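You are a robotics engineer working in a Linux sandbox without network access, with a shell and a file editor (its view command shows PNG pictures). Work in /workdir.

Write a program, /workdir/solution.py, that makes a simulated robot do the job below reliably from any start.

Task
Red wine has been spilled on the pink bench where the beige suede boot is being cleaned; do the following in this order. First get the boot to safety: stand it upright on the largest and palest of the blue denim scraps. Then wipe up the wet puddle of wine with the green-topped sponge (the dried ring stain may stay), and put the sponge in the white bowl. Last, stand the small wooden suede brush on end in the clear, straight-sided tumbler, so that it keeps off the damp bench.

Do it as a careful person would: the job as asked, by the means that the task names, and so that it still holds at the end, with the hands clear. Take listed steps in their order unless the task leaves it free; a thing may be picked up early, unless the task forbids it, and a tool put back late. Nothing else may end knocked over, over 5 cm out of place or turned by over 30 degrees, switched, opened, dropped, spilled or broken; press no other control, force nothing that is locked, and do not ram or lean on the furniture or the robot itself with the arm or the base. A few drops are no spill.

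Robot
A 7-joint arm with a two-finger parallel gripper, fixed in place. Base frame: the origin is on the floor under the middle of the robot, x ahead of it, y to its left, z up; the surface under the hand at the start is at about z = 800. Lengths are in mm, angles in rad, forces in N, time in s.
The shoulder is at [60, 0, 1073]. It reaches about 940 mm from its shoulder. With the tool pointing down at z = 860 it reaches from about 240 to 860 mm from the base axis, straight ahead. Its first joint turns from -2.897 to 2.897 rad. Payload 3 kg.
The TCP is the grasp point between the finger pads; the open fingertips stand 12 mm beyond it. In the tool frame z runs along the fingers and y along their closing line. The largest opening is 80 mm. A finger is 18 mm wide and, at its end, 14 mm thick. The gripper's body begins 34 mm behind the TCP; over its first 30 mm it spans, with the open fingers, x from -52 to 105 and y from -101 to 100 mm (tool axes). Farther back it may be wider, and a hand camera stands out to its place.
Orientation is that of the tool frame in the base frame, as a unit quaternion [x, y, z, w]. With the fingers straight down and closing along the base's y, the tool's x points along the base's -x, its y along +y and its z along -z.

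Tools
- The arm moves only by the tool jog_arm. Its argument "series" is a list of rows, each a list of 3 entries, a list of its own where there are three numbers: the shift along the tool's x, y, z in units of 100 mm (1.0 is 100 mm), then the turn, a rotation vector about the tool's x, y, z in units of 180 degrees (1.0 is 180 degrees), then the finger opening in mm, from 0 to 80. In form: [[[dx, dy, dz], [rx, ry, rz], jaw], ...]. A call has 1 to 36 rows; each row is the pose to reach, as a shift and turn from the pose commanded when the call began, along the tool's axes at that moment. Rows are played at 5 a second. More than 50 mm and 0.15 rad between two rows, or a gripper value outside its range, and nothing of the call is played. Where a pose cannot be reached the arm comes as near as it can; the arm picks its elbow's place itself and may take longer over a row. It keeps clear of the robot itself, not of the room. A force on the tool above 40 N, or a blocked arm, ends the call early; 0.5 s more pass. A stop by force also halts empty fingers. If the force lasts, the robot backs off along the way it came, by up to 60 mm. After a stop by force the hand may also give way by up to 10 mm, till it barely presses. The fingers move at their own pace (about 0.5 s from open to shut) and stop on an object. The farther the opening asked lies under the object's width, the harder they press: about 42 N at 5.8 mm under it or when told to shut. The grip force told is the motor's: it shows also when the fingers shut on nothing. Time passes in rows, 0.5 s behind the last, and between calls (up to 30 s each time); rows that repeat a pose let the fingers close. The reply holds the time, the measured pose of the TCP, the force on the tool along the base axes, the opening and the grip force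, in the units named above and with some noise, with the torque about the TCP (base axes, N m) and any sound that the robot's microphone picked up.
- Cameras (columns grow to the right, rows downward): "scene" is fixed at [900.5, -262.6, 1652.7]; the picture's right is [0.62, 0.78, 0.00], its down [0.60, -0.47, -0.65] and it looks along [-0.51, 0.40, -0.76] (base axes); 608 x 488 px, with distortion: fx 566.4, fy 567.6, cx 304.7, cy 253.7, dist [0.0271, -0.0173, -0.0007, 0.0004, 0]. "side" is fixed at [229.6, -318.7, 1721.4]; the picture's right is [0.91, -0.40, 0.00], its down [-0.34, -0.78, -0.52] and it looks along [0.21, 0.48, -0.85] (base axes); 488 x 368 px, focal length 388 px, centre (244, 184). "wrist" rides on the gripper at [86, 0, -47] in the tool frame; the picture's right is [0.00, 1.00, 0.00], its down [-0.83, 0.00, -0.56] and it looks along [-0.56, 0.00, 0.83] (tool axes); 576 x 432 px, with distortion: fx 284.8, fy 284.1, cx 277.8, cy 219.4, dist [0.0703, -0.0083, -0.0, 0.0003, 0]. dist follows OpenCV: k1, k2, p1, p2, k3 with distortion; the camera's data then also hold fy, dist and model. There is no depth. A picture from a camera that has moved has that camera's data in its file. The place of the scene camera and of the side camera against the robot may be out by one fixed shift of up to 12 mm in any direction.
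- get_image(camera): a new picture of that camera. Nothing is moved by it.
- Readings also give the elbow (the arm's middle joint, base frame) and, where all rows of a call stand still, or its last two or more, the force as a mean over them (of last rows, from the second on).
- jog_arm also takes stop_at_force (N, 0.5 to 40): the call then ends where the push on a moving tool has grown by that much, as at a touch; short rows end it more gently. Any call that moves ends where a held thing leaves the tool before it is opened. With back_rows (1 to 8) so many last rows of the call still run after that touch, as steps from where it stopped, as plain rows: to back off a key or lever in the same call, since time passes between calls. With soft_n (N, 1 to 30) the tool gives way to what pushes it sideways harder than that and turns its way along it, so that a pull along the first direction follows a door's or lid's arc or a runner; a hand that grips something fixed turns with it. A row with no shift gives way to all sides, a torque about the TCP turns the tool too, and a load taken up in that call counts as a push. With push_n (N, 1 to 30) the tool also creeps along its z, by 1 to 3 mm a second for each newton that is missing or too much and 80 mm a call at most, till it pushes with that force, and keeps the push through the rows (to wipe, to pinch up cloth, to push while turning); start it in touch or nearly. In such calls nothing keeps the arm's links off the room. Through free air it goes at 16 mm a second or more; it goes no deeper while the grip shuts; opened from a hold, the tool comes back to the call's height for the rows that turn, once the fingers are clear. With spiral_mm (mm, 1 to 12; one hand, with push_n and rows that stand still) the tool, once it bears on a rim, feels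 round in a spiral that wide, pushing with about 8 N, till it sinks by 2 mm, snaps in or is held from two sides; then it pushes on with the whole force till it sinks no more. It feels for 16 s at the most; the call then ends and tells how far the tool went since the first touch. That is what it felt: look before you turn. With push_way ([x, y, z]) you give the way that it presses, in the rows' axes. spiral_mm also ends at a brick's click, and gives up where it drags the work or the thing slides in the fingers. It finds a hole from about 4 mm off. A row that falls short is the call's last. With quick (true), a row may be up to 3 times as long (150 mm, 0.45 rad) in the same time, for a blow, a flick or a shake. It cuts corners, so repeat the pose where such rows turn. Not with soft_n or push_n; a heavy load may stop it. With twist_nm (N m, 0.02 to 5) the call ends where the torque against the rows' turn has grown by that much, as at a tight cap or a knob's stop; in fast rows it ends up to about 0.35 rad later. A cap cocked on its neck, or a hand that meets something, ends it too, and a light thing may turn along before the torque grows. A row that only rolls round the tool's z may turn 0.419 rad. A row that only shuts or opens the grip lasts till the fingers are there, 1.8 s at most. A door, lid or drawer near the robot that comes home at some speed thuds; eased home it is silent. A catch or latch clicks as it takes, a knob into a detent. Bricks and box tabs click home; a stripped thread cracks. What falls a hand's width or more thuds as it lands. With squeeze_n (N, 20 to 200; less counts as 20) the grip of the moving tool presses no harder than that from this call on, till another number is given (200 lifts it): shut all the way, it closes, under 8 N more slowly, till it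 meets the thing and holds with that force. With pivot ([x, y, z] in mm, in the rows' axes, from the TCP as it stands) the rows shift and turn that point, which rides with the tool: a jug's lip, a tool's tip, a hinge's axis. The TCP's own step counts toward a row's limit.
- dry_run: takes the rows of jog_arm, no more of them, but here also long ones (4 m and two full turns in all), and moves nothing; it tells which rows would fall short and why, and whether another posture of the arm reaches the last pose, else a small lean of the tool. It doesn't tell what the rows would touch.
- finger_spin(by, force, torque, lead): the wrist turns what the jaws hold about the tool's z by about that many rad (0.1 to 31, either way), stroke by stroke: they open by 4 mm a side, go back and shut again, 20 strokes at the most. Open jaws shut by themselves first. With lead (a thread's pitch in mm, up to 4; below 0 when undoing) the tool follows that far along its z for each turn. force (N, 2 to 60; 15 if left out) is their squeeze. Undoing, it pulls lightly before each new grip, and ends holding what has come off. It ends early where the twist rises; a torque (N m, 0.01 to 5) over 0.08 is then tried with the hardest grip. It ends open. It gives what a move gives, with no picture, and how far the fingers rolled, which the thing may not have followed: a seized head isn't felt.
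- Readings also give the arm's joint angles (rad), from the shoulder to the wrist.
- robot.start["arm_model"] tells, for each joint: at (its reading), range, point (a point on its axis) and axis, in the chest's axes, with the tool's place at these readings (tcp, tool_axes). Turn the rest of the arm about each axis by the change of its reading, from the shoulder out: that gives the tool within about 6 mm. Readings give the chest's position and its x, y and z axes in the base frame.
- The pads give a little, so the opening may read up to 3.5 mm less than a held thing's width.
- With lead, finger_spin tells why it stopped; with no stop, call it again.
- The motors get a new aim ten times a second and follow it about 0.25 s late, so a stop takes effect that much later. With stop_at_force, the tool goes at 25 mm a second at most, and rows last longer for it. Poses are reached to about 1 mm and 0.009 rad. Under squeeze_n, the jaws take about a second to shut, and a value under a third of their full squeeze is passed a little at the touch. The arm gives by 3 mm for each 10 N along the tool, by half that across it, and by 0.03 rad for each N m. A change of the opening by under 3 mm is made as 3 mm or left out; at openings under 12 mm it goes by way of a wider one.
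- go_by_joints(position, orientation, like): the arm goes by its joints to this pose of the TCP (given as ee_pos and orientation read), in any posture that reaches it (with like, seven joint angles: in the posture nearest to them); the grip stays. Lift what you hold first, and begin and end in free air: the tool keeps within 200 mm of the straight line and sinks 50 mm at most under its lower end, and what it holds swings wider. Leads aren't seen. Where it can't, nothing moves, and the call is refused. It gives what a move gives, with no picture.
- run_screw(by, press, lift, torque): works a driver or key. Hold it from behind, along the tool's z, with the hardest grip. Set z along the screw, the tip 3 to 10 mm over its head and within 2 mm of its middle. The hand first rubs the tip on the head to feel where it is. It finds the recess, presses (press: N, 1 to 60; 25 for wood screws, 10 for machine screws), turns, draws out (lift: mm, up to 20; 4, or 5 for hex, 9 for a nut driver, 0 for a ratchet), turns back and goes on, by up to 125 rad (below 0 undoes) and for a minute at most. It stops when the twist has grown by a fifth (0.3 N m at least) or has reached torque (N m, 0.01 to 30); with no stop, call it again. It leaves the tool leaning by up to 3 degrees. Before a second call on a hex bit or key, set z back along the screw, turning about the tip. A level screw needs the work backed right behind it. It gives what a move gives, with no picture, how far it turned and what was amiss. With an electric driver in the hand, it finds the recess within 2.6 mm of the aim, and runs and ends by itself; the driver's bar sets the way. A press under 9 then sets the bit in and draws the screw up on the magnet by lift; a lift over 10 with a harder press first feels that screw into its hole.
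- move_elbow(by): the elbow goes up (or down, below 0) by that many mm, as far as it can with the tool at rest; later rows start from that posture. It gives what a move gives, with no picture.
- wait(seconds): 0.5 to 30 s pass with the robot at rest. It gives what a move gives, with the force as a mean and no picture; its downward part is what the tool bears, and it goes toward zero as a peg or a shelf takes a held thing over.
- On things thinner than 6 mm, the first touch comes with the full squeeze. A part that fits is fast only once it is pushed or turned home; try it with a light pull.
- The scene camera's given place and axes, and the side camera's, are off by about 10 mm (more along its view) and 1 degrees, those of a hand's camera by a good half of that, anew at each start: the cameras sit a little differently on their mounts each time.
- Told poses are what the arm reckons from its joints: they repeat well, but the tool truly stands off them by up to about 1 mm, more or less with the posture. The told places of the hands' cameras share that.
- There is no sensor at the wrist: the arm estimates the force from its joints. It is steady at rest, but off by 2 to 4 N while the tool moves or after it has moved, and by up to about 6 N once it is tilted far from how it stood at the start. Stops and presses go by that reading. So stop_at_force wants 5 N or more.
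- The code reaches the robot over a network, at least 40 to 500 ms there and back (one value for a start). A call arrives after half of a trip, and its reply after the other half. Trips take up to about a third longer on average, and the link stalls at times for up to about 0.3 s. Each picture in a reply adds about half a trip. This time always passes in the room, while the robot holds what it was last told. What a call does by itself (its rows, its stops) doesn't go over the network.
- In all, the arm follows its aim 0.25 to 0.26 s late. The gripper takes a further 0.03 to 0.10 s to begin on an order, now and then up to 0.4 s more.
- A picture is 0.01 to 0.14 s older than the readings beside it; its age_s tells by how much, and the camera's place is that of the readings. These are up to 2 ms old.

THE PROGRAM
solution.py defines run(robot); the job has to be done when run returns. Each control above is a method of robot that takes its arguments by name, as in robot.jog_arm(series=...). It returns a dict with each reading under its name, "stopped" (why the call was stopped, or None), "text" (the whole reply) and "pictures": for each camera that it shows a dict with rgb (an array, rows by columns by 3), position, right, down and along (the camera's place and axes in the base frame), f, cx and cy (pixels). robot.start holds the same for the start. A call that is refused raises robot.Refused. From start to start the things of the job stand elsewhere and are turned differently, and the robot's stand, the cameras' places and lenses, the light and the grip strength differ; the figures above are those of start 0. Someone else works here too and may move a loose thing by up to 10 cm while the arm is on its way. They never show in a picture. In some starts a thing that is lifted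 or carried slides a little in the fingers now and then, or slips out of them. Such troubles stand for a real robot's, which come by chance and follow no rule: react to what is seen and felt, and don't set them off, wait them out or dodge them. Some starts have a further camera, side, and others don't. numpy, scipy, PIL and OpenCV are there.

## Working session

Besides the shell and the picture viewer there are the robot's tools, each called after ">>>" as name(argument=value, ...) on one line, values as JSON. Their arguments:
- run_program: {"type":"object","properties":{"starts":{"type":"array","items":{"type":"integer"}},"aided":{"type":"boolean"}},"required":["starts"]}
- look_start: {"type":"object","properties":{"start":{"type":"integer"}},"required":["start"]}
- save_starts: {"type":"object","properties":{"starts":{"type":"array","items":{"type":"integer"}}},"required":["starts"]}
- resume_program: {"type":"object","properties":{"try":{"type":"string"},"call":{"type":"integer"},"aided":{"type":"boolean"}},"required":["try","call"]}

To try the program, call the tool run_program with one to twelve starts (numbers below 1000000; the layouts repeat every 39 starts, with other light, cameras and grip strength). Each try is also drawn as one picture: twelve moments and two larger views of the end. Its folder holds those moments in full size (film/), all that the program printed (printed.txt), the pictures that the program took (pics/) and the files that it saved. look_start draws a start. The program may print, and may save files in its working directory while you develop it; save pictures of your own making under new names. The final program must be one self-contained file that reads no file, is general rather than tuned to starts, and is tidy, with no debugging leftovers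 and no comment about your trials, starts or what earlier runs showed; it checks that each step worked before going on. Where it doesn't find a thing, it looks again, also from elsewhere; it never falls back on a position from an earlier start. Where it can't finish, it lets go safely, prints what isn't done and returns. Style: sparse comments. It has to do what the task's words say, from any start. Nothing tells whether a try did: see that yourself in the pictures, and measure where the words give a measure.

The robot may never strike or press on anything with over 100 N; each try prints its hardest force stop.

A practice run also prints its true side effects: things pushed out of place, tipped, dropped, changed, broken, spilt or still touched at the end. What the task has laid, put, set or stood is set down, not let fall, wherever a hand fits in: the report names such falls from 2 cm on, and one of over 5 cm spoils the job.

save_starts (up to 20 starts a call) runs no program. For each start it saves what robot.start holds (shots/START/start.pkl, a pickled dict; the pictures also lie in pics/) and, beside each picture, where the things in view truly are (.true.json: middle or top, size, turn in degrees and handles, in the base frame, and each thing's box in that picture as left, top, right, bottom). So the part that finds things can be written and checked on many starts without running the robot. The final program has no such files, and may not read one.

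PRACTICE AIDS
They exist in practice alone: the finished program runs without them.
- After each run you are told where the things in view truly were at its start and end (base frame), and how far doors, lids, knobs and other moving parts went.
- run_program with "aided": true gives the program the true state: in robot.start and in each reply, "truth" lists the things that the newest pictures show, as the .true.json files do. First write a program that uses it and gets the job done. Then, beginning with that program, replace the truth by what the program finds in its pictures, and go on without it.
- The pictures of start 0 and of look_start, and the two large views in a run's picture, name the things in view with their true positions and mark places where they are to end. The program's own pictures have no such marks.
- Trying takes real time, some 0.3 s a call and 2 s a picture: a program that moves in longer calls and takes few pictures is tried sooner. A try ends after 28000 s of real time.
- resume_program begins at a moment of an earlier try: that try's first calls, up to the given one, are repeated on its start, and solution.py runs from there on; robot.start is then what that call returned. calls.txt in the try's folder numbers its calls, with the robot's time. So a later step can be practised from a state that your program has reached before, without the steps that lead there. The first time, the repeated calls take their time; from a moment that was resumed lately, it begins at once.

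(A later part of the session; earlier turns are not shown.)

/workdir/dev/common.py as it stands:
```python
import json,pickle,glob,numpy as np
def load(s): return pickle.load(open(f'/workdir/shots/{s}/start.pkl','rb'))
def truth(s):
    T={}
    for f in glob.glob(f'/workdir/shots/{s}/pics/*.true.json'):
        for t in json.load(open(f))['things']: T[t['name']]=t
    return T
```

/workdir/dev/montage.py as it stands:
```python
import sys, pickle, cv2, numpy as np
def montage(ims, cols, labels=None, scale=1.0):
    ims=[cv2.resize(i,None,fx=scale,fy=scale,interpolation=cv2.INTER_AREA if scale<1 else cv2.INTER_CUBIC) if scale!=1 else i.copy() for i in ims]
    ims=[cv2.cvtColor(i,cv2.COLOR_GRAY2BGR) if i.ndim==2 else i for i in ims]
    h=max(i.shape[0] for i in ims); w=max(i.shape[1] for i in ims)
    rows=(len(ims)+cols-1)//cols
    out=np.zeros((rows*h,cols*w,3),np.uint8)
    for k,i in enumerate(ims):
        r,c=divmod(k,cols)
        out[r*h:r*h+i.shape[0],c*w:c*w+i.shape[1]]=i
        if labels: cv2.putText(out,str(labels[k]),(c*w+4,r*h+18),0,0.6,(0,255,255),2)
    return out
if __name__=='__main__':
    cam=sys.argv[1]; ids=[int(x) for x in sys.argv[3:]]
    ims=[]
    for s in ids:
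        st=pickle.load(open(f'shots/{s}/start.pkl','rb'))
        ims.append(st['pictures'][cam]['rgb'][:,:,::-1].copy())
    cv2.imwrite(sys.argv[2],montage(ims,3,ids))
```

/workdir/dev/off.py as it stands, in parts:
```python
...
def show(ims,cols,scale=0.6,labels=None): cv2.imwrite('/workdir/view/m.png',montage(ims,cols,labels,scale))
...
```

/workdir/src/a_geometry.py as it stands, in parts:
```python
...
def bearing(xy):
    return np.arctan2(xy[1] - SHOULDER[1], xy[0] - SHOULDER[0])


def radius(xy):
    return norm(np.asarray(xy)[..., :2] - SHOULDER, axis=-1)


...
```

```bash
cd /workdir && cat src/d_job.py; cat dev/off.py dev/sum.py dev/lp.py
```

```text
# ---------------------------------------------------------------- the job

class Worker:
    """Sees, takes, carries and sets down the things on the bench."""

    def __init__(self, robot):
        self.robot, self.arm = robot, Arm(robot)
        self.boot = Thing("boot", "tan", boot_shape(), yaws=24, sweep=2 * np.pi, good=0.6)
        self.sponge = Thing("sponge", "green", block((-44, -31, 0), (44, 31, 32), 4), Flat((44, 30.5), 8, 29.5))
        self.bowl = Thing("bowl", "white", turned(35, 75, 61), Flat((74, 74), 74, 60), yaws=1)
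        self.brush = Thing("brush", "tan", block((-60, -20, 0), (60, 20, 33), 3), block((-60, -20, 15), (60, 20, 33), 4))
        self.tumbler = Tumbler()
        self.things = [self.boot, self.sponge, self.bowl, self.brush, self.tumbler]
        self.scrap = self.wine = self.mount = self.outline = None
        self.clutter, self.pink = np.zeros((0, 3)), PINK
        self.held = self.hold = self.taken_at = None

    def picture(self):
        view = View(self.robot.get_image(camera="wrist")["pictures"]["wrist"], self.arm.pose, self.arm.width, self.pink)
        view.settle(self.mount, self.outline)
        return view

    def picture_from(self, T):
        self.arm.swing(T, self.arm.chain.posture(T))
        return self.picture()

    def sights(self, views, thing=None):
        """The pictures, each with the part of it that no other thing covers."""
        others = [other for other in self.things if other not in (thing, self.tumbler) and other.pose is not None]
        if thing is self.tumbler:
            others = [other for other in others if other in (self.boot, self.held)]
        sights = []
        for view in views:
            covered = np.zeros_like(view.seen)
            for other in others:
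                if other is self.held:
                    covered |= grown(view.shadow(other.body.pieces, view.tool @ self.hold), 14)
                else:
                    covered |= grown(view.shadow(other.body.pieces, other.pose), 3)
            sights.append((view, view.seen & ~covered))
        return sights

    def spot(self, thing, views, within=None):
        """Bring a thing's pose up to date; False where the pictures don't show it."""
        sights = self.sights(views, thing)
        if thing.pose is not None:
            T = thing.fit(sights, thing.pose)
            if thing.match(sights, T) > thing.good and thing.shift(T, thing.pose) < 25:
                thing.pose = T
                return True
        T, match = thing.search(sights, Grid(thing.pose[:2, 3], within, 4.0) if within else Grid(SHOULDER, REACH, 5.0))
        if match > thing.good:
            thing.pose = T
        return match > thing.good

    def watch(self, thing):
        """Look once, for it and for anything else that was moved; how far it is from where it was."""
        view, before = self.picture(), thing.pose
        for other in self.things:
            if other not in (thing, self.held):
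                sights = self.sights([view], other)
                if other.shown(*sights[0], other.pose) > 0.7 and other.match(sights, other.pose) < 0.3:
                    self.spot(other, [view], 260)
        return thing.shift(before, thing.pose) if self.spot(thing, [view], 260) else np.inf

    def wide_views(self, offsets):
        return [hand((*(SHOULDER + 380 * unit(self.middle + offset)), 1260), self.middle + offset, -0.15)
                for offset in offsets if abs(self.middle + offset) < 2.7]

    def views_around(self, place, turns):
        azimuth = bearing(place)
        centre = SHOULDER + unit(azimuth) * np.clip(radius(place) - 60, 420, 600)
        return [hand((*(centre + 50 * unit(azimuth + turn)), FREE_AIR + 40 * bool(self.held)), azimuth + turn, -0.45)
                for turn in turns]

    def find(self, thing):
        """Look for it from one place after another."""
        near = [] if thing.pose is None else self.views_around(thing.pose[:2, 3], (0, 1.3, -1.3))
        views = []
        for T in near + self.wide_views((0, 0.6, 1.2, -0.6, -1.2)):
            views.append(self.picture_from(T))
            if self.spot(thing, views[-3:]):
                return
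        raise Trouble(f"the {thing.name} is not to be seen")

    def survey(self):
        """Learn the bench, the hand camera's true place, and where everything is."""
        grid = Grid(SHOULDER, 800, 10.0)
        starts = [View(picture) for picture in self.robot.start["pictures"].values()]
        places = grid.places(tally([(view, view.open) for view in starts], "bench", grid)[0] > 0.5)
        self.middle = bearing(places[radius(places) < 800].mean(0)) if len(places) else self.arm.q[0]
        views = []
        for offsets, turns in (((-0.6, 0, 0.6), (-1.3, 0, 1.3, 2.6)), ((1.2, 0.3, -0.3, -1.2), (-0.7, 0.7, 2.0))):
            views += [self.picture_from(T) for T in self.wide_views(offsets)]
            self.pink = np.median([view.pink for view in views], 0)
            self.settle(views)
            self.scrap = find_scrap(self.sights(views))
            if self.scrap:
                views += [self.picture_from(T) for T in self.views_around(self.scrap.pose[:2, 3], turns)]
            self.mount, marks = calibrate(views)
            self.settle(views)
            found = [self.spot(thing, views) for thing in self.things]
            sights = self.sights(views)
            self.scrap, self.wine, self.clutter = find_scrap(sights), find_puddle(sights), find_clutter(sights)
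            if all(found) and self.scrap and self.wine is not None and marks > 100:
                break
        if not self.scrap or self.wine is None:
            raise Trouble("the scrap or the puddle is not to be seen")
        for thing in self.things:
            if thing.pose is None:
                self.find(thing)

    def settle(self, views):
        self.outline = bench_outline(views)
        for view in views:
            view.settle(self.mount, self.outline)

    def obstacles(self, *skipped):
        return cKDTree(np.vstack([self.clutter] + [apply(thing.pose, thing.body.points) for thing in self.things
                                                   if thing not in skipped and thing is not self.held]))

    def clearance(self, poses, obstacles, jaw):
        """The least gap that the hand, and what it holds, keeps along the poses."""
        fingers, rest = hand_points(round(jaw))
        points = np.vstack([fingers, rest] + ([apply(self.hold, self.held.body.points[::3])] if self.held else []))
        least = AMPLE
        for T in poses:
            least = min(least, apply(T, rest)[:, 2].min() - BENCH + 10,
                        obstacles.query(apply(T, points), distance_upper_bound=least)[0].min())
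            if least < 4:
                break
        return least

    def take(self, thing, grips, jaw, hover, shut):
        """Grip it by the best of the (cost, tool pose in its frame) pairs, watching it on the way in."""
        arm = self.arm
        for _ in range(6):
            grip = self.reach_over(thing, grips, jaw, hover)
            moved = self.watch(thing)
            if moved < 15:
                arm.move(raised(thing.pose @ grip, 40))
                seen_at, moved = thing.pose, self.watch(thing)
            if moved < 10:
                if arm.touch(seen_at @ grip, 10) < 4 and self.watch(thing) < 12:
                    arm.grip(shut)
                    thing.pose = seen_at
                    self.held, self.hold, self.taken_at = thing, inv(arm.pose) @ seen_at, arm.pose
                    return
                arm.move(raised(arm.pose, 60))
            if moved == np.inf:
                self.find(thing)
        raise Trouble(f"the {thing.name} could not be reached")

    def reach_over(self, thing, grips, jaw, hover):
        arm, obstacles, options = self.arm, self.obstacles(thing), []
        for cost, grip in grips:
            T = thing.pose @ grip
            cost += worry(self.clearance([raised(T, height) for height in (0, 30, 60, 100, 150)], obstacles, jaw))
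            options += [(cost + abs(swivel), (grip, swivel, [overhead(T), at_least(raised(T, hover), TALLEST + 20), T]))
                        for swivel in (0, 0.5, -0.5)]

        def strain(option):
            _, swivel, way = option
            q = arm.chain.posture(way[0], swivel)
            return worry(arm.chain.room(q, through(way, 70), obstacles)) + (q is not None and 0.1 * abs(q - arm.q)[6])

        grip, swivel, way = choose(options, strain)
        above = raised(way[-1], hover)
        distance, angle = apart(arm.pose, above)
        arm.jaw = float(jaw)
        if distance > 150 or angle > 0.5 or self.clearance(glide(arm.pose, above), self.obstacles(), jaw) < 15:
            arm.swing(way[0], arm.chain.posture(way[0], swivel))
            arm.move(way[1], above)
        else:
            arm.move(above)
        return grip

    def carry(self, goals, target=None):
        """Go to the start of the best of the (cost, poses) pairs by a low, clear route; its poses."""
        arm, options = self.arm, []
        everything, others = self.obstacles(), self.obstacles(target)
        for cost, way in goals:
            cost += worry(self.clearance(through([way[0], *way], 30), others, arm.width))
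            spin = abs(wrap(heading_of(way[0]) - heading_of(arm.pose)))
            for lift, bulge, long_way in itertools.product((0, 35, 70, 115, 180), (0, 90, -90), (False, True)):
                turning = 2 * np.pi - spin if long_way else spin
                options.append((cost + lift / 50 + abs(bulge) / 120 + 0.3 * turning, (way, lift, bulge, long_way)))

        def route(way, lift, bulge, long_way):
            z = max(arm.pose[2, 3], way[0][2, 3]) + lift
            A, B = at_least(arm.pose, z), at_least(way[0], z)
            return glide(arm.pose, A, 32) + glide(A, B, 32, bulge, long_way) + glide(B, way[0], 32)

        def strain(option):
            poses = route(*option)
            cost = worry(self.clearance(poses[2:-1], everything, arm.width))
            return cost if cost == np.inf else cost + worry(
                arm.chain.room(arm.q, poses[::2] + through([poses[-1], *option[0]], 70), others))

        option = choose(options, strain)
        arm.follow(route(*option))
        self.check_hold()
        return option[0]

    def check_hold(self):
        """See how the held thing sits in the fingers now."""
        thing, view = self.held, self.picture()
        sights = [(view, view.seen)]
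        T = thing.fit(sights, view.tool @ self.hold, pivot=view.tool, sigma=(8, 4, 8, 0.05, 0.15, 0.05))
        thing.pose = view.tool @ self.hold
        trace("hold", thing.name, inv(view.tool) @ T @ inv(self.hold), thing.match(sights, T), thing.match(sights, thing.pose))
        if self.arm.width < 6 or self.arm.squeeze < 2:
            self.held = None
            raise Trouble(f"the {thing.name} slipped out of the fingers")

    def release(self, jaw):
        self.held.pose, self.held = self.arm.pose @ self.hold, None
        self.arm.grip(jaw)


class Job(Worker):
    def stand_boot(self):
        arm, boot, scrap = self.arm, self.boot, self.scrap
        wall = frame((-7, 0, 168), (0, -0.075, 0))
        self.take(boot, [(4 * abs(tilt), wall @ hand((0, 0, 0), side, tilt))
                         for side in (np.pi / 2, -np.pi / 2) for tilt in (0, 0.25, -0.25)], 52, 115, 0)
        arm.move(raised(arm.pose, 25), step=12)
        self.check_hold()
        way = self.carry(self.boot_places())
        self.watch(scrap)
        arm.touch(raised(way[-1], -8), 6)
        self.release(52)
        arm.move(raised(arm.pose, 115))
        if self.watch(boot) == np.inf:
            self.find(boot)
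        self.watch(scrap)

    def boot_places(self):
        """Poses across the scrap's corners that leave the hand room at the sponge, the puddle and the bowl."""
        diagonal = np.arctan2(*self.scrap.face.half[::-1])
        upper = self.boot.body.points[self.boot.body.points[:, 2] > 45]
        goals = []
        for yaw, aside in itertools.product(np.radians(np.arange(0, 360, 15)), ((0, 0), (0, 12), (0, -12), (12, 0), (-12, 0))):
            askew = abs(np.arcsin(abs(np.sin(yaw))) - diagonal)
            P = self.scrap.pose @ frame(turn=(0, 0, yaw)) @ frame((*aside, 2))
            tree = cKDTree(apply(P, upper)[:, :2])
            gaps = tree.query([self.sponge.place[:2], self.wine.mean(0), self.bowl.place[:2]])[0]
            crowding = (np.maximum((125, 170, 125) - gaps, 0) / 25) ** 2
            goals.append((6 * askew + norm(aside) / 8 + crowding.sum(), [raised(P @ inv(self.hold), 25), P @ inv(self.hold)]))
        return sorted(goals, key=lambda goal: goal[0])[:40]

    def take_sponge(self):
        self.take(self.sponge, [(6 * abs(tilt) + 10 * abs(roll), frame((0, 0, 22), (roll, 0, 0)) @ hand((0, 0, 0), side, tilt))
                                for side in (0, np.pi) for tilt in (0, -0.3, 0.2) for roll in (0, 0.2, -0.2)], 80, 130, 32)
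        self.arm.move(raised(self.arm.pose, 25))
        self.check_hold()

    def wipe(self):
        arm = self.arm
        if self.held is not self.sponge:
            self.take_sponge()
        wet = self.wine
        for _ in range(5):
            way = self.carry(self.strokes(wet))
            arm.move(way[1], step=10)
            arm.follow(through(way[1:], 22), push_n=7, push_way=(-arm.pose[2, :3]).tolist())
            arm.move(raised(arm.pose, 25))
            wet = self.wine_left()
            if len(wet) < 4:
                return
        raise Trouble("some wine stays on the bench")

    def strokes(self, wet):
        """Ways to rub the sponge to and fro, along the fingers' closing line, over the wet places."""
        goals = []
        for yaw, short in itertools.product(np.radians(np.arange(0, 360, 15)), (0, 15)):
            local = apply(frame(turn=(0, 0, -yaw)), np.c_[wet, np.zeros(len(wet))])[:, :2]
            middle, half = (local.max(0) + local.min(0)) / 2, np.ptp(local, axis=0) / 2
            x, y = max(half[0] - 30, 0), max(half[1], 30) - short
            lanes = np.linspace(-x, x, int(np.ceil(x / 30)) + 1)
            stops = [(lane, side * y) for lane in lanes for side in (-1, 1, -1, 1, -1, 1, -1)]
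            way = [on_bench((0, 0), yaw, -2) @ frame((*(middle + stop), 0)) @ inv(self.hold) for stop in stops]
            goals.append((short / 10, [raised(way[0], 25), *way]))
        return goals

    def wine_left(self):
        centre, grid = self.wine.mean(0), Grid(self.wine.mean(0), 130, 1.5)
        near = cKDTree(self.wine).query(grid.places(np.ones((grid.size,) * 2)))[0].reshape(grid.size, -1) < 40
        self.carry([(0, [hand((*(centre + 80 * unit(heading)), 980), heading, -0.3)])
                    for heading in heading_of(self.arm.pose) + np.arange(8) * np.pi / 4])
        hits, looks = tally(self.sights([self.picture()]), "wine", grid)
        trace("left", (near & (hits > 0.5)).sum(), (near & (looks > 0.5)).sum() / near.sum())
        return grid.places(near & (hits > 0.5))

    def bowl_sponge(self):
        arm, bowl = self.arm, self.bowl
        if self.held is not self.sponge:
            self.take_sponge()
        for _ in range(4):
            outward = np.r_[unit(bearing(bowl.place) - np.pi / 2), 0]
            poses = [(8 * lean, frame(bowl.pose[:3, 3] + (0, 0, 34), lean * outward) @ frame((0, 0, -16), (0, 0, yaw)) @ inv(self.hold))
                     for yaw in np.radians(np.arange(0, 360, 30)) for lean in (0, 0.15, 0.3)]
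            way = self.carry([(cost, [raised(T, 70), T]) for cost, T in poses], bowl)
            before, moved = bowl.pose, self.watch(bowl)
            if moved < 12:
                break
            if moved == np.inf:
                self.find(bowl)
        goal = frame(bowl.pose[:3, 3] - before[:3, 3]) @ way[-1]
        arm.move(raised(goal, 20), step=20)
        arm.touch(raised(goal, -4), 6)
        self.release(70)
        arm.move(raised(arm.pose, 130))
        self.picture()

    def stand_brush(self):
        arm, brush, tumbler = self.arm, self.brush, self.tumbler
        self.take(brush, [(5 * abs(slant - 0.72), frame(turn=(0, 0, end)) @ hand((50, 0, 25), 0, -slant))
                          for end in (0, np.pi) for slant in (0.72, 0.6, 0.5, 0.82)], 62, 110, 0)
        arm.move(raised(arm.pose, 25), step=12)
        self.check_hold()
        upright = frame((0, 0, 68), (0, -np.pi / 2 * np.sign(inv(self.hold)[0, 3]), 0)) @ frame(-brush.body.centre)
        for _ in range(4):
            poses = [on_bench(tumbler.pose[:2, 3], yaw, 8) @ upright @ inv(self.hold) for yaw in np.radians(np.arange(0, 360, 15))]
            way = self.carry([(0, [raised(T, 125) @ frame((0, side, 0), (0, 0.6, 0)), raised(T, 125), T]) for T in poses for side in (88, -88)], tumbler)
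            before, moved = tumbler.pose, self.watch(tumbler)
            if moved < 12:
                break
            if moved == np.inf:
                self.find(tumbler)
        goal = frame(tumbler.pose[:3, 3] - before[:3, 3]) @ way[-1]
        arm.move(raised(goal, 125), raised(goal, 110), step=25)
        self.picture()
        arm.touch(raised(goal, 60), 7)
        self.picture()
        arm.touch(goal, 6)
        self.release(56)
        arm.move(raised(arm.pose, 40) @ frame((0, 0, -20)), step=15)
        self.picture_from(self.views_around(tumbler.place, (0,))[0])


def run(robot):
    job = Job(robot)
    job.survey()
    job.stand_boot()
    job.wipe()
    job.bowl_sponge()
    job.stand_brush()
"""offline helpers: source without the dev section, logs as Views"""
import sys,pickle,glob,json,time
sys.path.insert(0,'/workdir/dev')
exec(''.join(open(f).read() for f in sorted(glob.glob('/workdir/src/[a-d]_*.py'))))
from montage import montage
from common import truth,load
from lp import pics
np.set_printoptions(precision=1,suppress=True,linewidth=200)
cv2.setNumThreads(1)
def trace(*a): pass
def tool(p):
    T=frame(p['ee'][0]); T[:3,:3]=p['ee'][1]; return T
class Fake:
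    def __init__(s,n): s.start=load(n%39)
def runs(*pats): return sorted(sum([glob.glob('/workdir/runs/'+a+'*') for a in pats],[]),key=lambda d:(d.split('_')[0],int(d.split('start')[1])))
def number(d): return int(d.split('start')[1])
def mk(L,i,outline=True):
    p=L['pics'][i]; v=View(p,tool(p),p['w'],L['pink']); v.settle(L['mount'],L['outline'] if outline else None); v.p=p
    v.bgr=cv2.undistort(np.ascontiguousarray(p['rgb'][...,::-1]),v.K,np.array(p['dist'],float)); v.T={t['name']:t for t in p['truth'] or []}
    return v
def overlay(v,*masks):
    im=v.bgr.copy()
    for m,c in zip(masks,[(0,255,0),(255,0,255),(255,255,0),(0,255,255)]): im[m&~shrunk(m,1)]=c
    return im
def show(ims,cols,scale=0.6,labels=None): cv2.imwrite('/workdir/view/m.png',montage(ims,cols,labels,scale))
def worker(d,n=7):
    L=pics(d); w=Job(Fake(number(d))); w.mount,w.outline,w.pink=L['mount'],L['outline'],L['pink']
    V=[mk(L,i) for i in range(n)]; w.settle(V)
    for t in w.things: w.spot(t,V)
    return w,V,L
def topmap(V,C,centre=None,half=520,step=2.4):
    g=Grid(centre,half,step); im=np.stack([sum(v.from_above(v.bgr[...,c]*v.seen,g) for v in V)/np.maximum(sum(v.from_above(v.seen,g) for v in V),1e-3) for c in range(3)],-1).astype(np.uint8)
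    px=lambda p:np.round((p[...,:2]-g.corner)/g.step).astype(np.int32)
    for c in C[np.argsort(C[:,2])]: cv2.circle(im,tuple(int(a) for a in px(c)),1,tuple(int(x) for x in cv2.applyColorMap(np.uint8([[min(255,(c[2]-800)*255/200)]]),cv2.COLORMAP_JET)[0,0]),-1)
    return im,px
"""notable lines of traces"""
import sys,re,glob
for d in sorted(sum([glob.glob('/workdir/runs/'+a+'*') for a in sys.argv[1:]],[]),key=lambda d:(d.split('_')[0],int(d.split('start')[1]))):
    try: L=open(d+'/trace.txt').read().splitlines()
    except Exception: print(d,'no trace'); continue
    print('==',d.split('/')[-1],'layout',int(d.split('start')[1])%39,L[-1][:7])
    for l in L:
        w=l.split(); show=False
        if len(w)<2: continue
        if w[1]=='watch': show=float(w[-3])>14
        elif w[1]=='spot':
            m=re.search(r'err \[\s*(\S+)\s+(\S+)\s*\]',l); show='False' in l or (m and max(abs(float(m[1])),abs(float(m[2])))>7)
        elif w[1]=='calibrate': show=int(w[-1])<150
        elif w[1]=='choose': show=float(w[6])+float(w[8])>4
        elif w[1]=='left': show=int(w[2])>0 or float(w[3])<0.8
        elif w[1].startswith('#'): show=('stopped' in l and 'stop_at' not in l and 'left the tool' not in l) or 'out of reach' in l or 'sound' in l or 'heard' in l
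        elif w[1] in('survey','carry','reach_over'): show=w[1]!='survey' and float(w[-1])>3
        elif w[1] in('~truth','hold'): show=False
        else: show=True
        if show: print('  ',re.sub(r' q \[.*?\]| cpu [01]\.\d','',l.strip())[:200])
"""usage: lp.py rundir 'index-expr' cols scale : montage of logged pictures"""
import sys,pickle,cv2,numpy as np,glob
sys.path.insert(0,'/workdir/dev')
from montage import montage
def pics(d):
    L=pickle.load(open(d+'/log.pkl','rb'))
    for p in L['pics']: p['rgb']=cv2.imdecode(p['rgb'],1)
    return L
if __name__=='__main__':
    P=pics(sys.argv[1])['pics']; N=len(P); idx=[i%N for i in eval(sys.argv[2]) if i<N]
    cv2.imwrite('/workdir/view/m.png',montage([P[i]['rgb'][...,::-1].copy() for i in idx],int(sys.argv[3]),['%d #%d'%(i,P[i]['n']) for i in idx],float(sys.argv[4])))
```

View /workdir/start0/pics/000_scene.png

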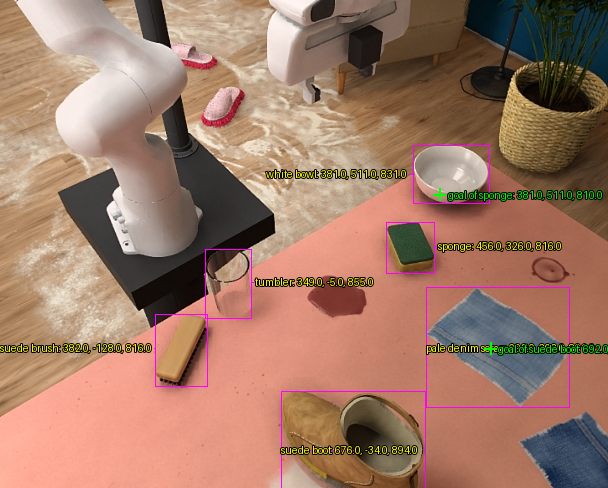

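```bash
cd /workdir && ls runs && cat runs/010_start8/trace.txt | cut -c1-190 | head -120; ls runs/010_start8; nproc
```

```text
003_start0
004_start0
004_start14
004_start7
004_start9
005_start0
006_start0
007_start0
008_start0
009_start0
010_start1
010_start2
010_start3
010_start4
010_start5
010_start6
010_start7
010_start8
011_start8
   2.3   #1 go_ 0 [ 364 -228 1260] h-36 t8 F [-0.8, 1.1, -0.1] w 79.90 0.00 q [-0.6 -0.4 -0.   2.  -0.   1.7  0. ] 
   2.3   #2 pic 0 wrist
   4.8   #3 go_ 0 [ 440  -16 1260] h-2 t8 F [-0.5, -0.2, 0.6] w 79.90 0.00 q [-0.  -0.4  0.   2.   0.   1.7 -0. ] 
   4.8   #4 pic 1 wrist
   7.2   #5 go_ 0 [ 382  202 1260] h31 t8 F [-0.1, -0.8, 0.6] w 79.90 0.10 q [ 0.5 -0.4  0.   2.   0.   1.7 -0. ] 
   7.2   #6 pic 2 wrist
  10.0   #7 go_ 0 [ 620  228 1100] h-47 t25 F [-1.0, 0.3, 0.3] w 79.90 0.10 q [ 0.3  0.3 -0.1  1.6  0.4  1.5  1. ] 
  10.0   #8 pic 3 wrist
  12.8   #9 go_ 0 [ 630  288 1100] h27 t25 F [-0.4, -1.0, 0.2] w 79.90 0.00 q [ 0.5  0.7  0.   1.  -0.   2.  -0. ] 
  12.8   #10 pic 4 wrist
  15.5   #11 go_ 0 [ 575  314 1100] h101 t25 F [1.2, -0.6, -0.5] w 79.90 0.00 q [ 0.6  0.3  0.1  1.6 -0.4  1.5 -1. ] 
  15.5   #12 pic 5 wrist
  18.6   #13 go_ 0 [ 535  268 1100] h175 t26 F [1.4, 1.6, 0.4] w 79.90 0.10 q [ 0.5 -0.2  0.1  2.3 -0.4  0.7 -2.2] 
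  18.6   #14 pic 6 wrist
  18.6 calibrate 7 <5.1 2.7 1.4 -0.2 0.4 0.4> 1347
  18.6 spot boot True <638.0 -25.1 800.0 0.0 0.0 174.7> err [-0.   1.9] yaw -1 m 0.75 cpu 1.2
  18.6 spot sponge True <393.6 341.5 800.0 0.0 0.0 5.9> err [ 3.6 -0.5] yaw  m 0.92 cpu 0.1
  18.6 spot bowl True <465.8 528.5 800.0 0.0 0.0 -0.0> err [ 0.8 -1.5] yaw  m 1.00 cpu 0.1
  18.6 spot brush True <383.1 -248.1 800.0 0.0 0.0 154.9> err [1.1 0.9] yaw 0 m 0.99 cpu 0.4
  18.6 spot tumbler True <302.0 -102.0 800.0 0.0 0.0 0.0> err [1. 0.] yaw  m 1.81 cpu 0.3
  18.6 survey middle -2.38 mount <5.1 2.7 1.4 -0.2 0.4 0.4> scrap err [-85.   -9.9] yaw  [781.75 683.52] wine [403.46 150.31] 6208 clutter 5950 cpu 3.8
  18.6    choose 18 evals 2 cost 0.00 strain 0.07 <-7.0 0.0 168.0 125.1 125.1 4.7> 0 cpu 0.0
  25.0   #15 go_ 0 [ 645  -25 1100] h84 t0 F [0.9, 1.4, 0.1] w 79.90 0.00 q [-0.   0.1  0.   1.9  0.   1.2 -1.5] 
  26.2   #16 jog 2 [ 646  -25 1083] h84 t4 F [-0.4, 0.5, -0.3] w 52.10 0.00 q [-0.   0.1  0.   1.8  0.   1.2 -1.5] 
  26.2 reach_over boot cpu 0.0
  26.2   #17 pic 7 wrist
  26.2 spot boot True <637.4 -28.8 800.0 0.0 0.0 180.0> err [-0.6 -1.8] yaw 4 m 0.84 cpu 0.0
  26.2 watch boot 14.77 cpu 0.1
  27.9   #18 jog 2 [ 644  -29 1008] h89 t4 F [0.3, 0.7, 0.8] w 52.10 0.00 q [-0.1  0.2  0.   1.9 -0.   1.1 -1.6] 
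  27.9   #19 pic 8 wrist
  27.9 spot boot True <635.7 -31.3 800.0 0.0 0.0 178.8> err [-2.3 -4.3] yaw 3 m 0.92 cpu 0.0
  27.9 watch boot 5.33 cpu 0.1
  32.1   #20 jog 11 stop_at_force=10 [644 -30 968] h90 t4 F [-0.2, 0.0, 1.6] w 52.10 0.00 q [-0.1  0.3  0.   2.  -0.   1.  -1.6] 
  32.1   #21 pic 9 wrist
  32.1 spot boot True <636.8 -32.0 800.0 0.0 0.0 179.4> err [-1.2 -5. ] yaw 3 m 0.93 cpu 0.0
  32.1 watch boot 2.32 cpu 0.1
  34.1   #22 jog 3 [644 -30 968] h90 t4 F [0.9, -0.1, 1.4] w 16.80 27.50 q [-0.1  0.3  0.   2.  -0.   1.  -1.6] 
  35.5   #23 jog 3 [643 -30 993] h90 t4 F [-0.7, 0.1, -5.4] w 16.30 27.60 q [-0.1  0.2  0.   2.  -0.   1.  -1.6] 
  35.5       ~truth suede boot [637.0, -27.0, 894.0] -> [636.0, -26.0, 919.0] yaw 175.00 tilt 0
  35.5   #24 pic 10 wrist
  35.5 hold boot <0.9 -0.7 7.1 -1.7 -0.6 -1.3> 0.89 0.90
  35.5    choose 1200 evals 1 cost 3.31 strain 0.00 0 0 False cpu 0.0
  39.7   #25 jog 14 [559 287 994] h28 t4 F [1.7, -1.1, 0.4] w 10.10 28.20 q [ 0.3  0.2  0.2  2.1  0.1  0.9 -0. ] 
  39.7       ~truth suede boot [636.0, -26.0, 919.0] -> [530.0, 259.0, 908.0] yaw 135.00 tilt 26
  39.7   #26 pic 11 wrist
  39.7 hold boot <12.3 -6.5 27.7 3.4 -1.2 3.3> 0.35 0.25
  39.7 carry cpu 0.1
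  39.7   #27 pic 12 wrist
  39.7 spot pale denim scrap False <557.0 293.1 800.0 0.0 0.0 178.5> err [-85.   -9.9] yaw  m 0.00 cpu 0.1
  39.7 watch pale denim scrap inf cpu 0.2
  42.1   #28 jog 9 stop_at_force=6 [560 286 994] h28 t4 F [2.5, -0.1, 0.2] w 10.10 27.90 q [ 0.3  0.2  0.2  2.1  0.1  0.9 -0. ] stopped in row 3: the force on the tool changed by as much as 
  43.6   #29 jog 3 [560 286 994] h28 t4 F [1.3, -0.1, 0.3] w 52.10 0.70 q [ 0.3  0.2  0.2  2.1  0.1  0.9 -0. ] 
  43.6       ~truth suede boot [530.0, 259.0, 908.0] -> [549.0, 249.0, 897.0] yaw 178.00 tilt 6
  43.6       ~truth pale denim scrap [642.0, 303.0, 801.0] -> [656.0, 334.0, 801.0] yaw None tilt None
  45.0   #30 jog 3 [ 559  286 1109] h28 t4 F [-0.5, -1.1, -0.5] w 51.80 0.00 q [ 0.3  0.1  0.2  1.9  0.1  1.2 -0. ] 
  45.0       ~truth suede boot [549.0, 249.0, 897.0] -> [548.0, 241.0, 894.0] yaw -180.00 tilt 0
  45.0   #31 pic 13 wrist
  45.0 spot boot True <549.7 240.0 800.0 -0.0 -0.0 -179.6> err [ 1.7 -1. ] yaw 0 m 0.97 cpu 0.3
  45.0 watch boot 175.64 cpu 0.4
  45.0   #32 pic 14 wrist
  45.0 spot pale denim scrap False <557.0 293.1 800.0 0.0 0.0 178.5> err [-101.   -44.9] yaw  m 0.00 cpu 0.1
  45.0 watch pale denim scrap inf cpu 0.2
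  45.0    choose 54 evals 2 cost 0.56 strain 0.07 <0.0 0.0 22.0 0.0 180.0 0.0> 0 cpu 0.0
  48.3   #33 go_ 0 [ 393  341 1100] h5 t0 F [0.2, -0.3, 0.4] w 51.80 0.20 q [ 0.8 -0.2  0.   2.3 -0.   1.1  0.7] 
  50.0   #34 jog 5 [393 342 952] h5 t0 F [0.4, 0.8, 1.9] w 79.70 0.00 q [ 0.8 -0.   0.   2.4  0.   0.7  0.7] 
  50.0 reach_over sponge cpu 0.0
  50.0   #35 pic 15 wrist
  50.0 spot sponge True <387.2 342.3 800.0 0.0 0.0 5.5> err [-2.8  0.3] yaw  m 0.95 cpu 0.0
  50.0 watch sponge 6.67 cpu 0.1
  51.9   #36 jog 3 [388 343 862] h5 t0 F [0.4, 0.6, 1.7] w 79.70 0.10 q [ 0.8  0.2  0.   2.5 -0.   0.5  0.7] 
  51.9   #37 pic 16 wrist
  51.9 spot sponge True <386.8 341.9 800.0 0.0 0.0 6.9> err [-3.2 -0.1] yaw  m 0.96 cpu 0.0
  51.9 watch sponge 1.87 cpu 0.1
  55.3   #38 jog 11 stop_at_force=10 [387 342 821] h5 t0 F [0.5, -0.6, 1.0] w 79.70 0.10 q [ 0.8  0.3  0.   2.5 -0.   0.4  0.7] 
  55.3   #39 pic 17 wrist
  55.3 spot sponge True <384.3 342.8 800.0 0.0 0.0 6.2> err [-5.7  0.8] yaw  m 0.99 cpu 0.0
  55.3 watch sponge 3.16 cpu 0.1
  57.6   #40 jog 3 [387 342 822] h5 t0 F [0.3, -0.8, 1.2] w 34.30 9.70 q [ 0.8  0.3  0.   2.5 -0.   0.4  0.7] 
  58.6   #41 jog 1 [387 342 846] h5 t0 F [-0.4, 0.3, -0.6] w 34.30 9.80 q [ 0.8  0.2  0.   2.5 -0.   0.4  0.7] 
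  58.6       ~truth sponge [390.0, 342.0, 817.0] -> [390.0, 342.0, 840.0] yaw None tilt None
  58.6   #42 pic 18 wrist
  58.6 hold sponge <4.4 0.2 0.0 0.0 -0.7 -1.5> 0.98 0.71
  58.6    choose 1440 evals 59 cost 8.11 strain 2.99 70 0 False cpu 1.0
  64.3   #43 jog 16 [414 119 845] h59 t0 F [-0.1, 0.5, 1.4] w 34.30 8.70 q [ 0.7  0.  -0.3  2.8  0.   0.3 -0.7] 
  64.3       ~truth sponge [390.0, 342.0, 840.0] -> [415.0, 121.0, 839.0] yaw None tilt None
  64.3   #44 pic 19 wrist
  64.3 hold sponge <4.4 -0.1 0.0 0.0 -0.7 -1.5> 0.97 0.71
  64.3 carry cpu 1.4
  66.2   #45 jog 3 [416 118 821] h60 t0 F [0.6, -0.3, 3.0] w 34.30 9.10 q [ 0.7  0.1 -0.3  2.8  0.1  0.2 -0.8] 
  66.2       ~truth sponge [415.0, 121.0, 839.0] -> [417.0, 121.0, 817.0] yaw None tilt None
  74.1   #46 jog 36 push_n=7 [400 174 815] h60 t0 F [-3.7, 2.1, 7.2] w 34.60 10.00 q [ 0.7  0.1 -0.2  2.8  0.1  0.2 -0.7] 
  74.1       ~truth sponge [417.0, 121.0, 817.0] -> [400.0, 176.0, 816.0] yaw None tilt None
  75.4   #47 jog 2 push_n=7 [436 154 816] h60 t0 F [-3.3, 2.1, 4.6] w 34.60 9.30 q [ 0.6  0.2 -0.2  2.7  0.1  0.3 -0.7] 
  75.4       ~truth sponge [400.0, 176.0, 816.0] -> [436.0, 156.0, 816.0] yaw None tilt None
  76.3   #48 jog 1 [436 152 839] h60 t0 F [0.6, 0.9, -0.7] w 34.30 9.20 q [ 0.6  0.1 -0.2  2.7  0.1  0.3 -0.7] 
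  76.3       ~truth sponge [436.0, 156.0, 816.0] -> [437.0, 155.0, 835.0] yaw None tilt None
  76.3    choose 240 evals 3 cost 0.08 strain 0.25 0 0 False cpu 0.0
  79.2   #49 jog 10 [443 220 981] h59 t16 F [0.2, -1.6, 0.3] w 34.30 8.90 q [ 0.7 -0.1 -0.1  2.3 -0.2  1.1 -0.4] 
  79.2       ~truth sponge [437.0, 155.0, 835.0] -> [444.0, 220.0, 975.0] yaw None tilt None
  79.2   #50 pic 20 wrist
  79.2 hold sponge <3.9 0.3 0.0 0.0 -0.6 -1.2> 0.98 0.76
  79.2 carry cpu 0.1
  79.2   #51 pic 21 wrist
  79.2 left 0 0.86
  79.2    choose 1080 evals 7 cost 0.00 strain 0.69 0 0 False cpu 0.1
  83.8   #52 jog 14 [465 529 909] h60 t0 F [0.5, 0.8, 1.3] w 34.30 9.40 q [ 0.9  0.5  0.1  1.7 -0.   0.9 -0.1] 
  83.8       ~truth sponge [444.0, 220.0, 975.0] -> [466.0, 531.0, 904.0] yaw None tilt None
  83.8   #53 pic 22 wrist
  83.8 hold sponge <4.3 -0.9 0.0 -0.0 -0.7 -1.7> 0.96 0.64
  83.8 carry cpu 0.2
  83.8   #54 pic 23 wrist
  83.8 spot bowl True <464.5 529.5 800.0 0.0 0.0 -0.0> err [-0.5 -0.5] yaw  m 1.00 cpu 0.0
  83.8 watch bowl 1.61 cpu 0.1
  86.1   #55 jog 3 [465 529 859] h60 t0 F [0.8, -0.3, 1.7] w 34.30 9.10 q [ 0.9  0.6  0.1  1.7 -0.1  0.8 -0.1] 
  86.1       ~truth sponge [466.0, 531.0, 904.0] -> [466.0, 531.0, 854.0] yaw None tilt None
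  88.0   #56 jog 6 stop_at_force=6 [465 530 837] h60 t0 F [-0.1, 0.3, 2.0] w 34.30 9.40 q [ 0.9  0.7  0.1  1.7 -0.1  0.7 -0.1] 
  88.0       ~truth sponge [466.0, 531.0, 854.0] -> [466.0, 532.0, 832.0] yaw None tilt None
  89.6   #57 jog 3 [465 530 837] h60 t0 F [0.1, 0.4, 1.8] w 70.30 0.00 q [ 0.9  0.7  0.1  1.7 -0.1  0.7 -0.1] 
  91.2   #58 jog 4 [464 529 966] h60 t0 F [0.5, 1.0, -0.3] w 70.30 0.00 q [ 0.8  0.5  0.1  1.7 -0.   1.  -0.1] 
  91.2   #59 pic 24 wrist
calls.txt
film
film.png
log.pkl
pics
printed.txt
solution.py
trace.txt
2
```

```bash
cd /workdir && cat dev/common.py && python3 - <<'E'
exec(open('dev/off.py').read())
for s in range(39):
    T=truth(s)
    if s==0: print(T.keys())
    o=[]
    for n in ('suede boot','pale denim scrap','sponge','white bowl','suede brush','tumbler'):
        if n in T: c=np.array(T[n]['centre']); o.append('%4d/%4d'%(radius(c[:2]),np.degrees(bearing(c))))
        else: o.append('        -')
    print(s,*o)
E
```

```text
import json,pickle,glob,numpy as np
def load(s): return pickle.load(open(f'/workdir/shots/{s}/start.pkl','rb'))
def truth(s):
    T={}
    for f in glob.glob(f'/workdir/shots/{s}/pics/*.true.json'):
        for t in json.load(open(f))['things']: T[t['name']]=t
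    return T
dict_keys(['suede boot', 'pale denim scrap', 'sponge', 'white bowl', 'suede brush', 'tumbler'])
0  616/  -3  700/  25  512/  39  603/  57  346/ -21  289/   0
1  623/  -9  616/  19  415/  54  620/  44  446/  -2  485/ -26
2  627/  55  713/  69  485/  85  786/  84  415/  17  497/  33
3  613/  -5  634/  23  467/  24  504/  55  415/ -31  273/ -25
4  636/   2  700/  25  387/  40  625/  56  479/ -32  303/ -15
5  732/  -5  746/  23  561/  29  751/  52  338/   6  552/   4
6  745/  42  741/  64  561/  68  616/  93  562/  48  423/  12
7  718/  41  759/  67  575/  80  689/  91  550/  18  495/  38
8  578/  -2  656/  27  475/  46  667/  52  407/ -37  261/ -22
9  633/ -53  635/ -25  670/ -15  588/  10  495/ -77  401/ -52
10  754/  14  756/  37  586/  34  578/  56  763/ -13  564/  -1
11  518/  -9  634/  23  359/  47  594/  50  333/ -28  273/  -9
12  671/   0  700/  25  343/  34  661/  59  436/   3  406/ -27
13  624/  33  648/  67  375/  87  588/  90  497/   4  282/  14
14  707/  39  780/  71  577/  78  779/  93  535/  20  579/  59
15  561/  38  713/  69  564/  77  763/  86  313/  45  511/  15
16  632/  37  668/  71  408/  88  653/  95  456/  34  361/   2
17  623/  36  713/  69  525/  80  824/  84  435/   4  502/  19
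18  659/  45  780/  71  614/  74  785/  91  528/  14  373/  40
19  633/  -4  680/  21  511/  12  623/  51  514/ -43  279/  -8
20  511/  -4  634/  23  480/  33  576/  56  303/ -34  270/ -18
21  741/  42  741/  64  589/  75  637/  94  560/   6  412/  15
22  539/   5  634/  23  369/  44  612/  51  404/ -47  361/ -24
23  658/  18  749/  44  472/  40  536/  68  537/   5  644/  -2
24  665/  34  759/  67  615/  77  790/  90  459/  48  437/  25
25  622/  47  648/  67  457/  95  709/  90  413/   9  275/  72
26  705/  28  756/  52  471/  53  716/  69  469/  15  586/  -1
27  669/  47  741/  64  418/  74  617/  94  662/  29  436/  40
28  495/ -10  634/  23  401/  43  749/  45  277/  -5  320/ -35
29  636/ -17  634/  23  438/  35  582/  59  465/ -30  340/ -11
30  657/  33  713/  69  445/  84  789/  84  470/  25  360/  48
31  596/  41  736/  73  573/  89  760/  93  390/  11  316/  51
32  669/  -8  680/  21  473/  32  575/  57  450/ -24  377/  -8
33  545/ -60  635/ -25  349/  -4  572/   7  416/ -95  488/ -84
34  589/ -49  700/ -23  577/  -6  651/  10  302/ -46  460/ -60
35  665/  47  736/  73  557/  79  651/  95  457/  10  568/  66
36  546/  -9  680/  21  437/  49  595/  54  495/ -44  404/ -16
37  536/ -11  616/  19  378/  29  440/  54  513/ -42  331/ -12
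38  653/  39  713/  69  474/  80  566/  96  419/   6  349/  17
```

```bash
cd /workdir && python3 - <<'E'
exec(open('dev/off.py').read())
ims=[];lab=[]
for s in (17,30,2,28):
    st=load(s)
    for c in ('scene','wrist'):
        ims.append(st['pictures'][c]['rgb'][...,::-1].copy()); lab.append('%d %s'%(s,c))
show(ims,4,0.62,lab)
E
```

```text
(no output)
```

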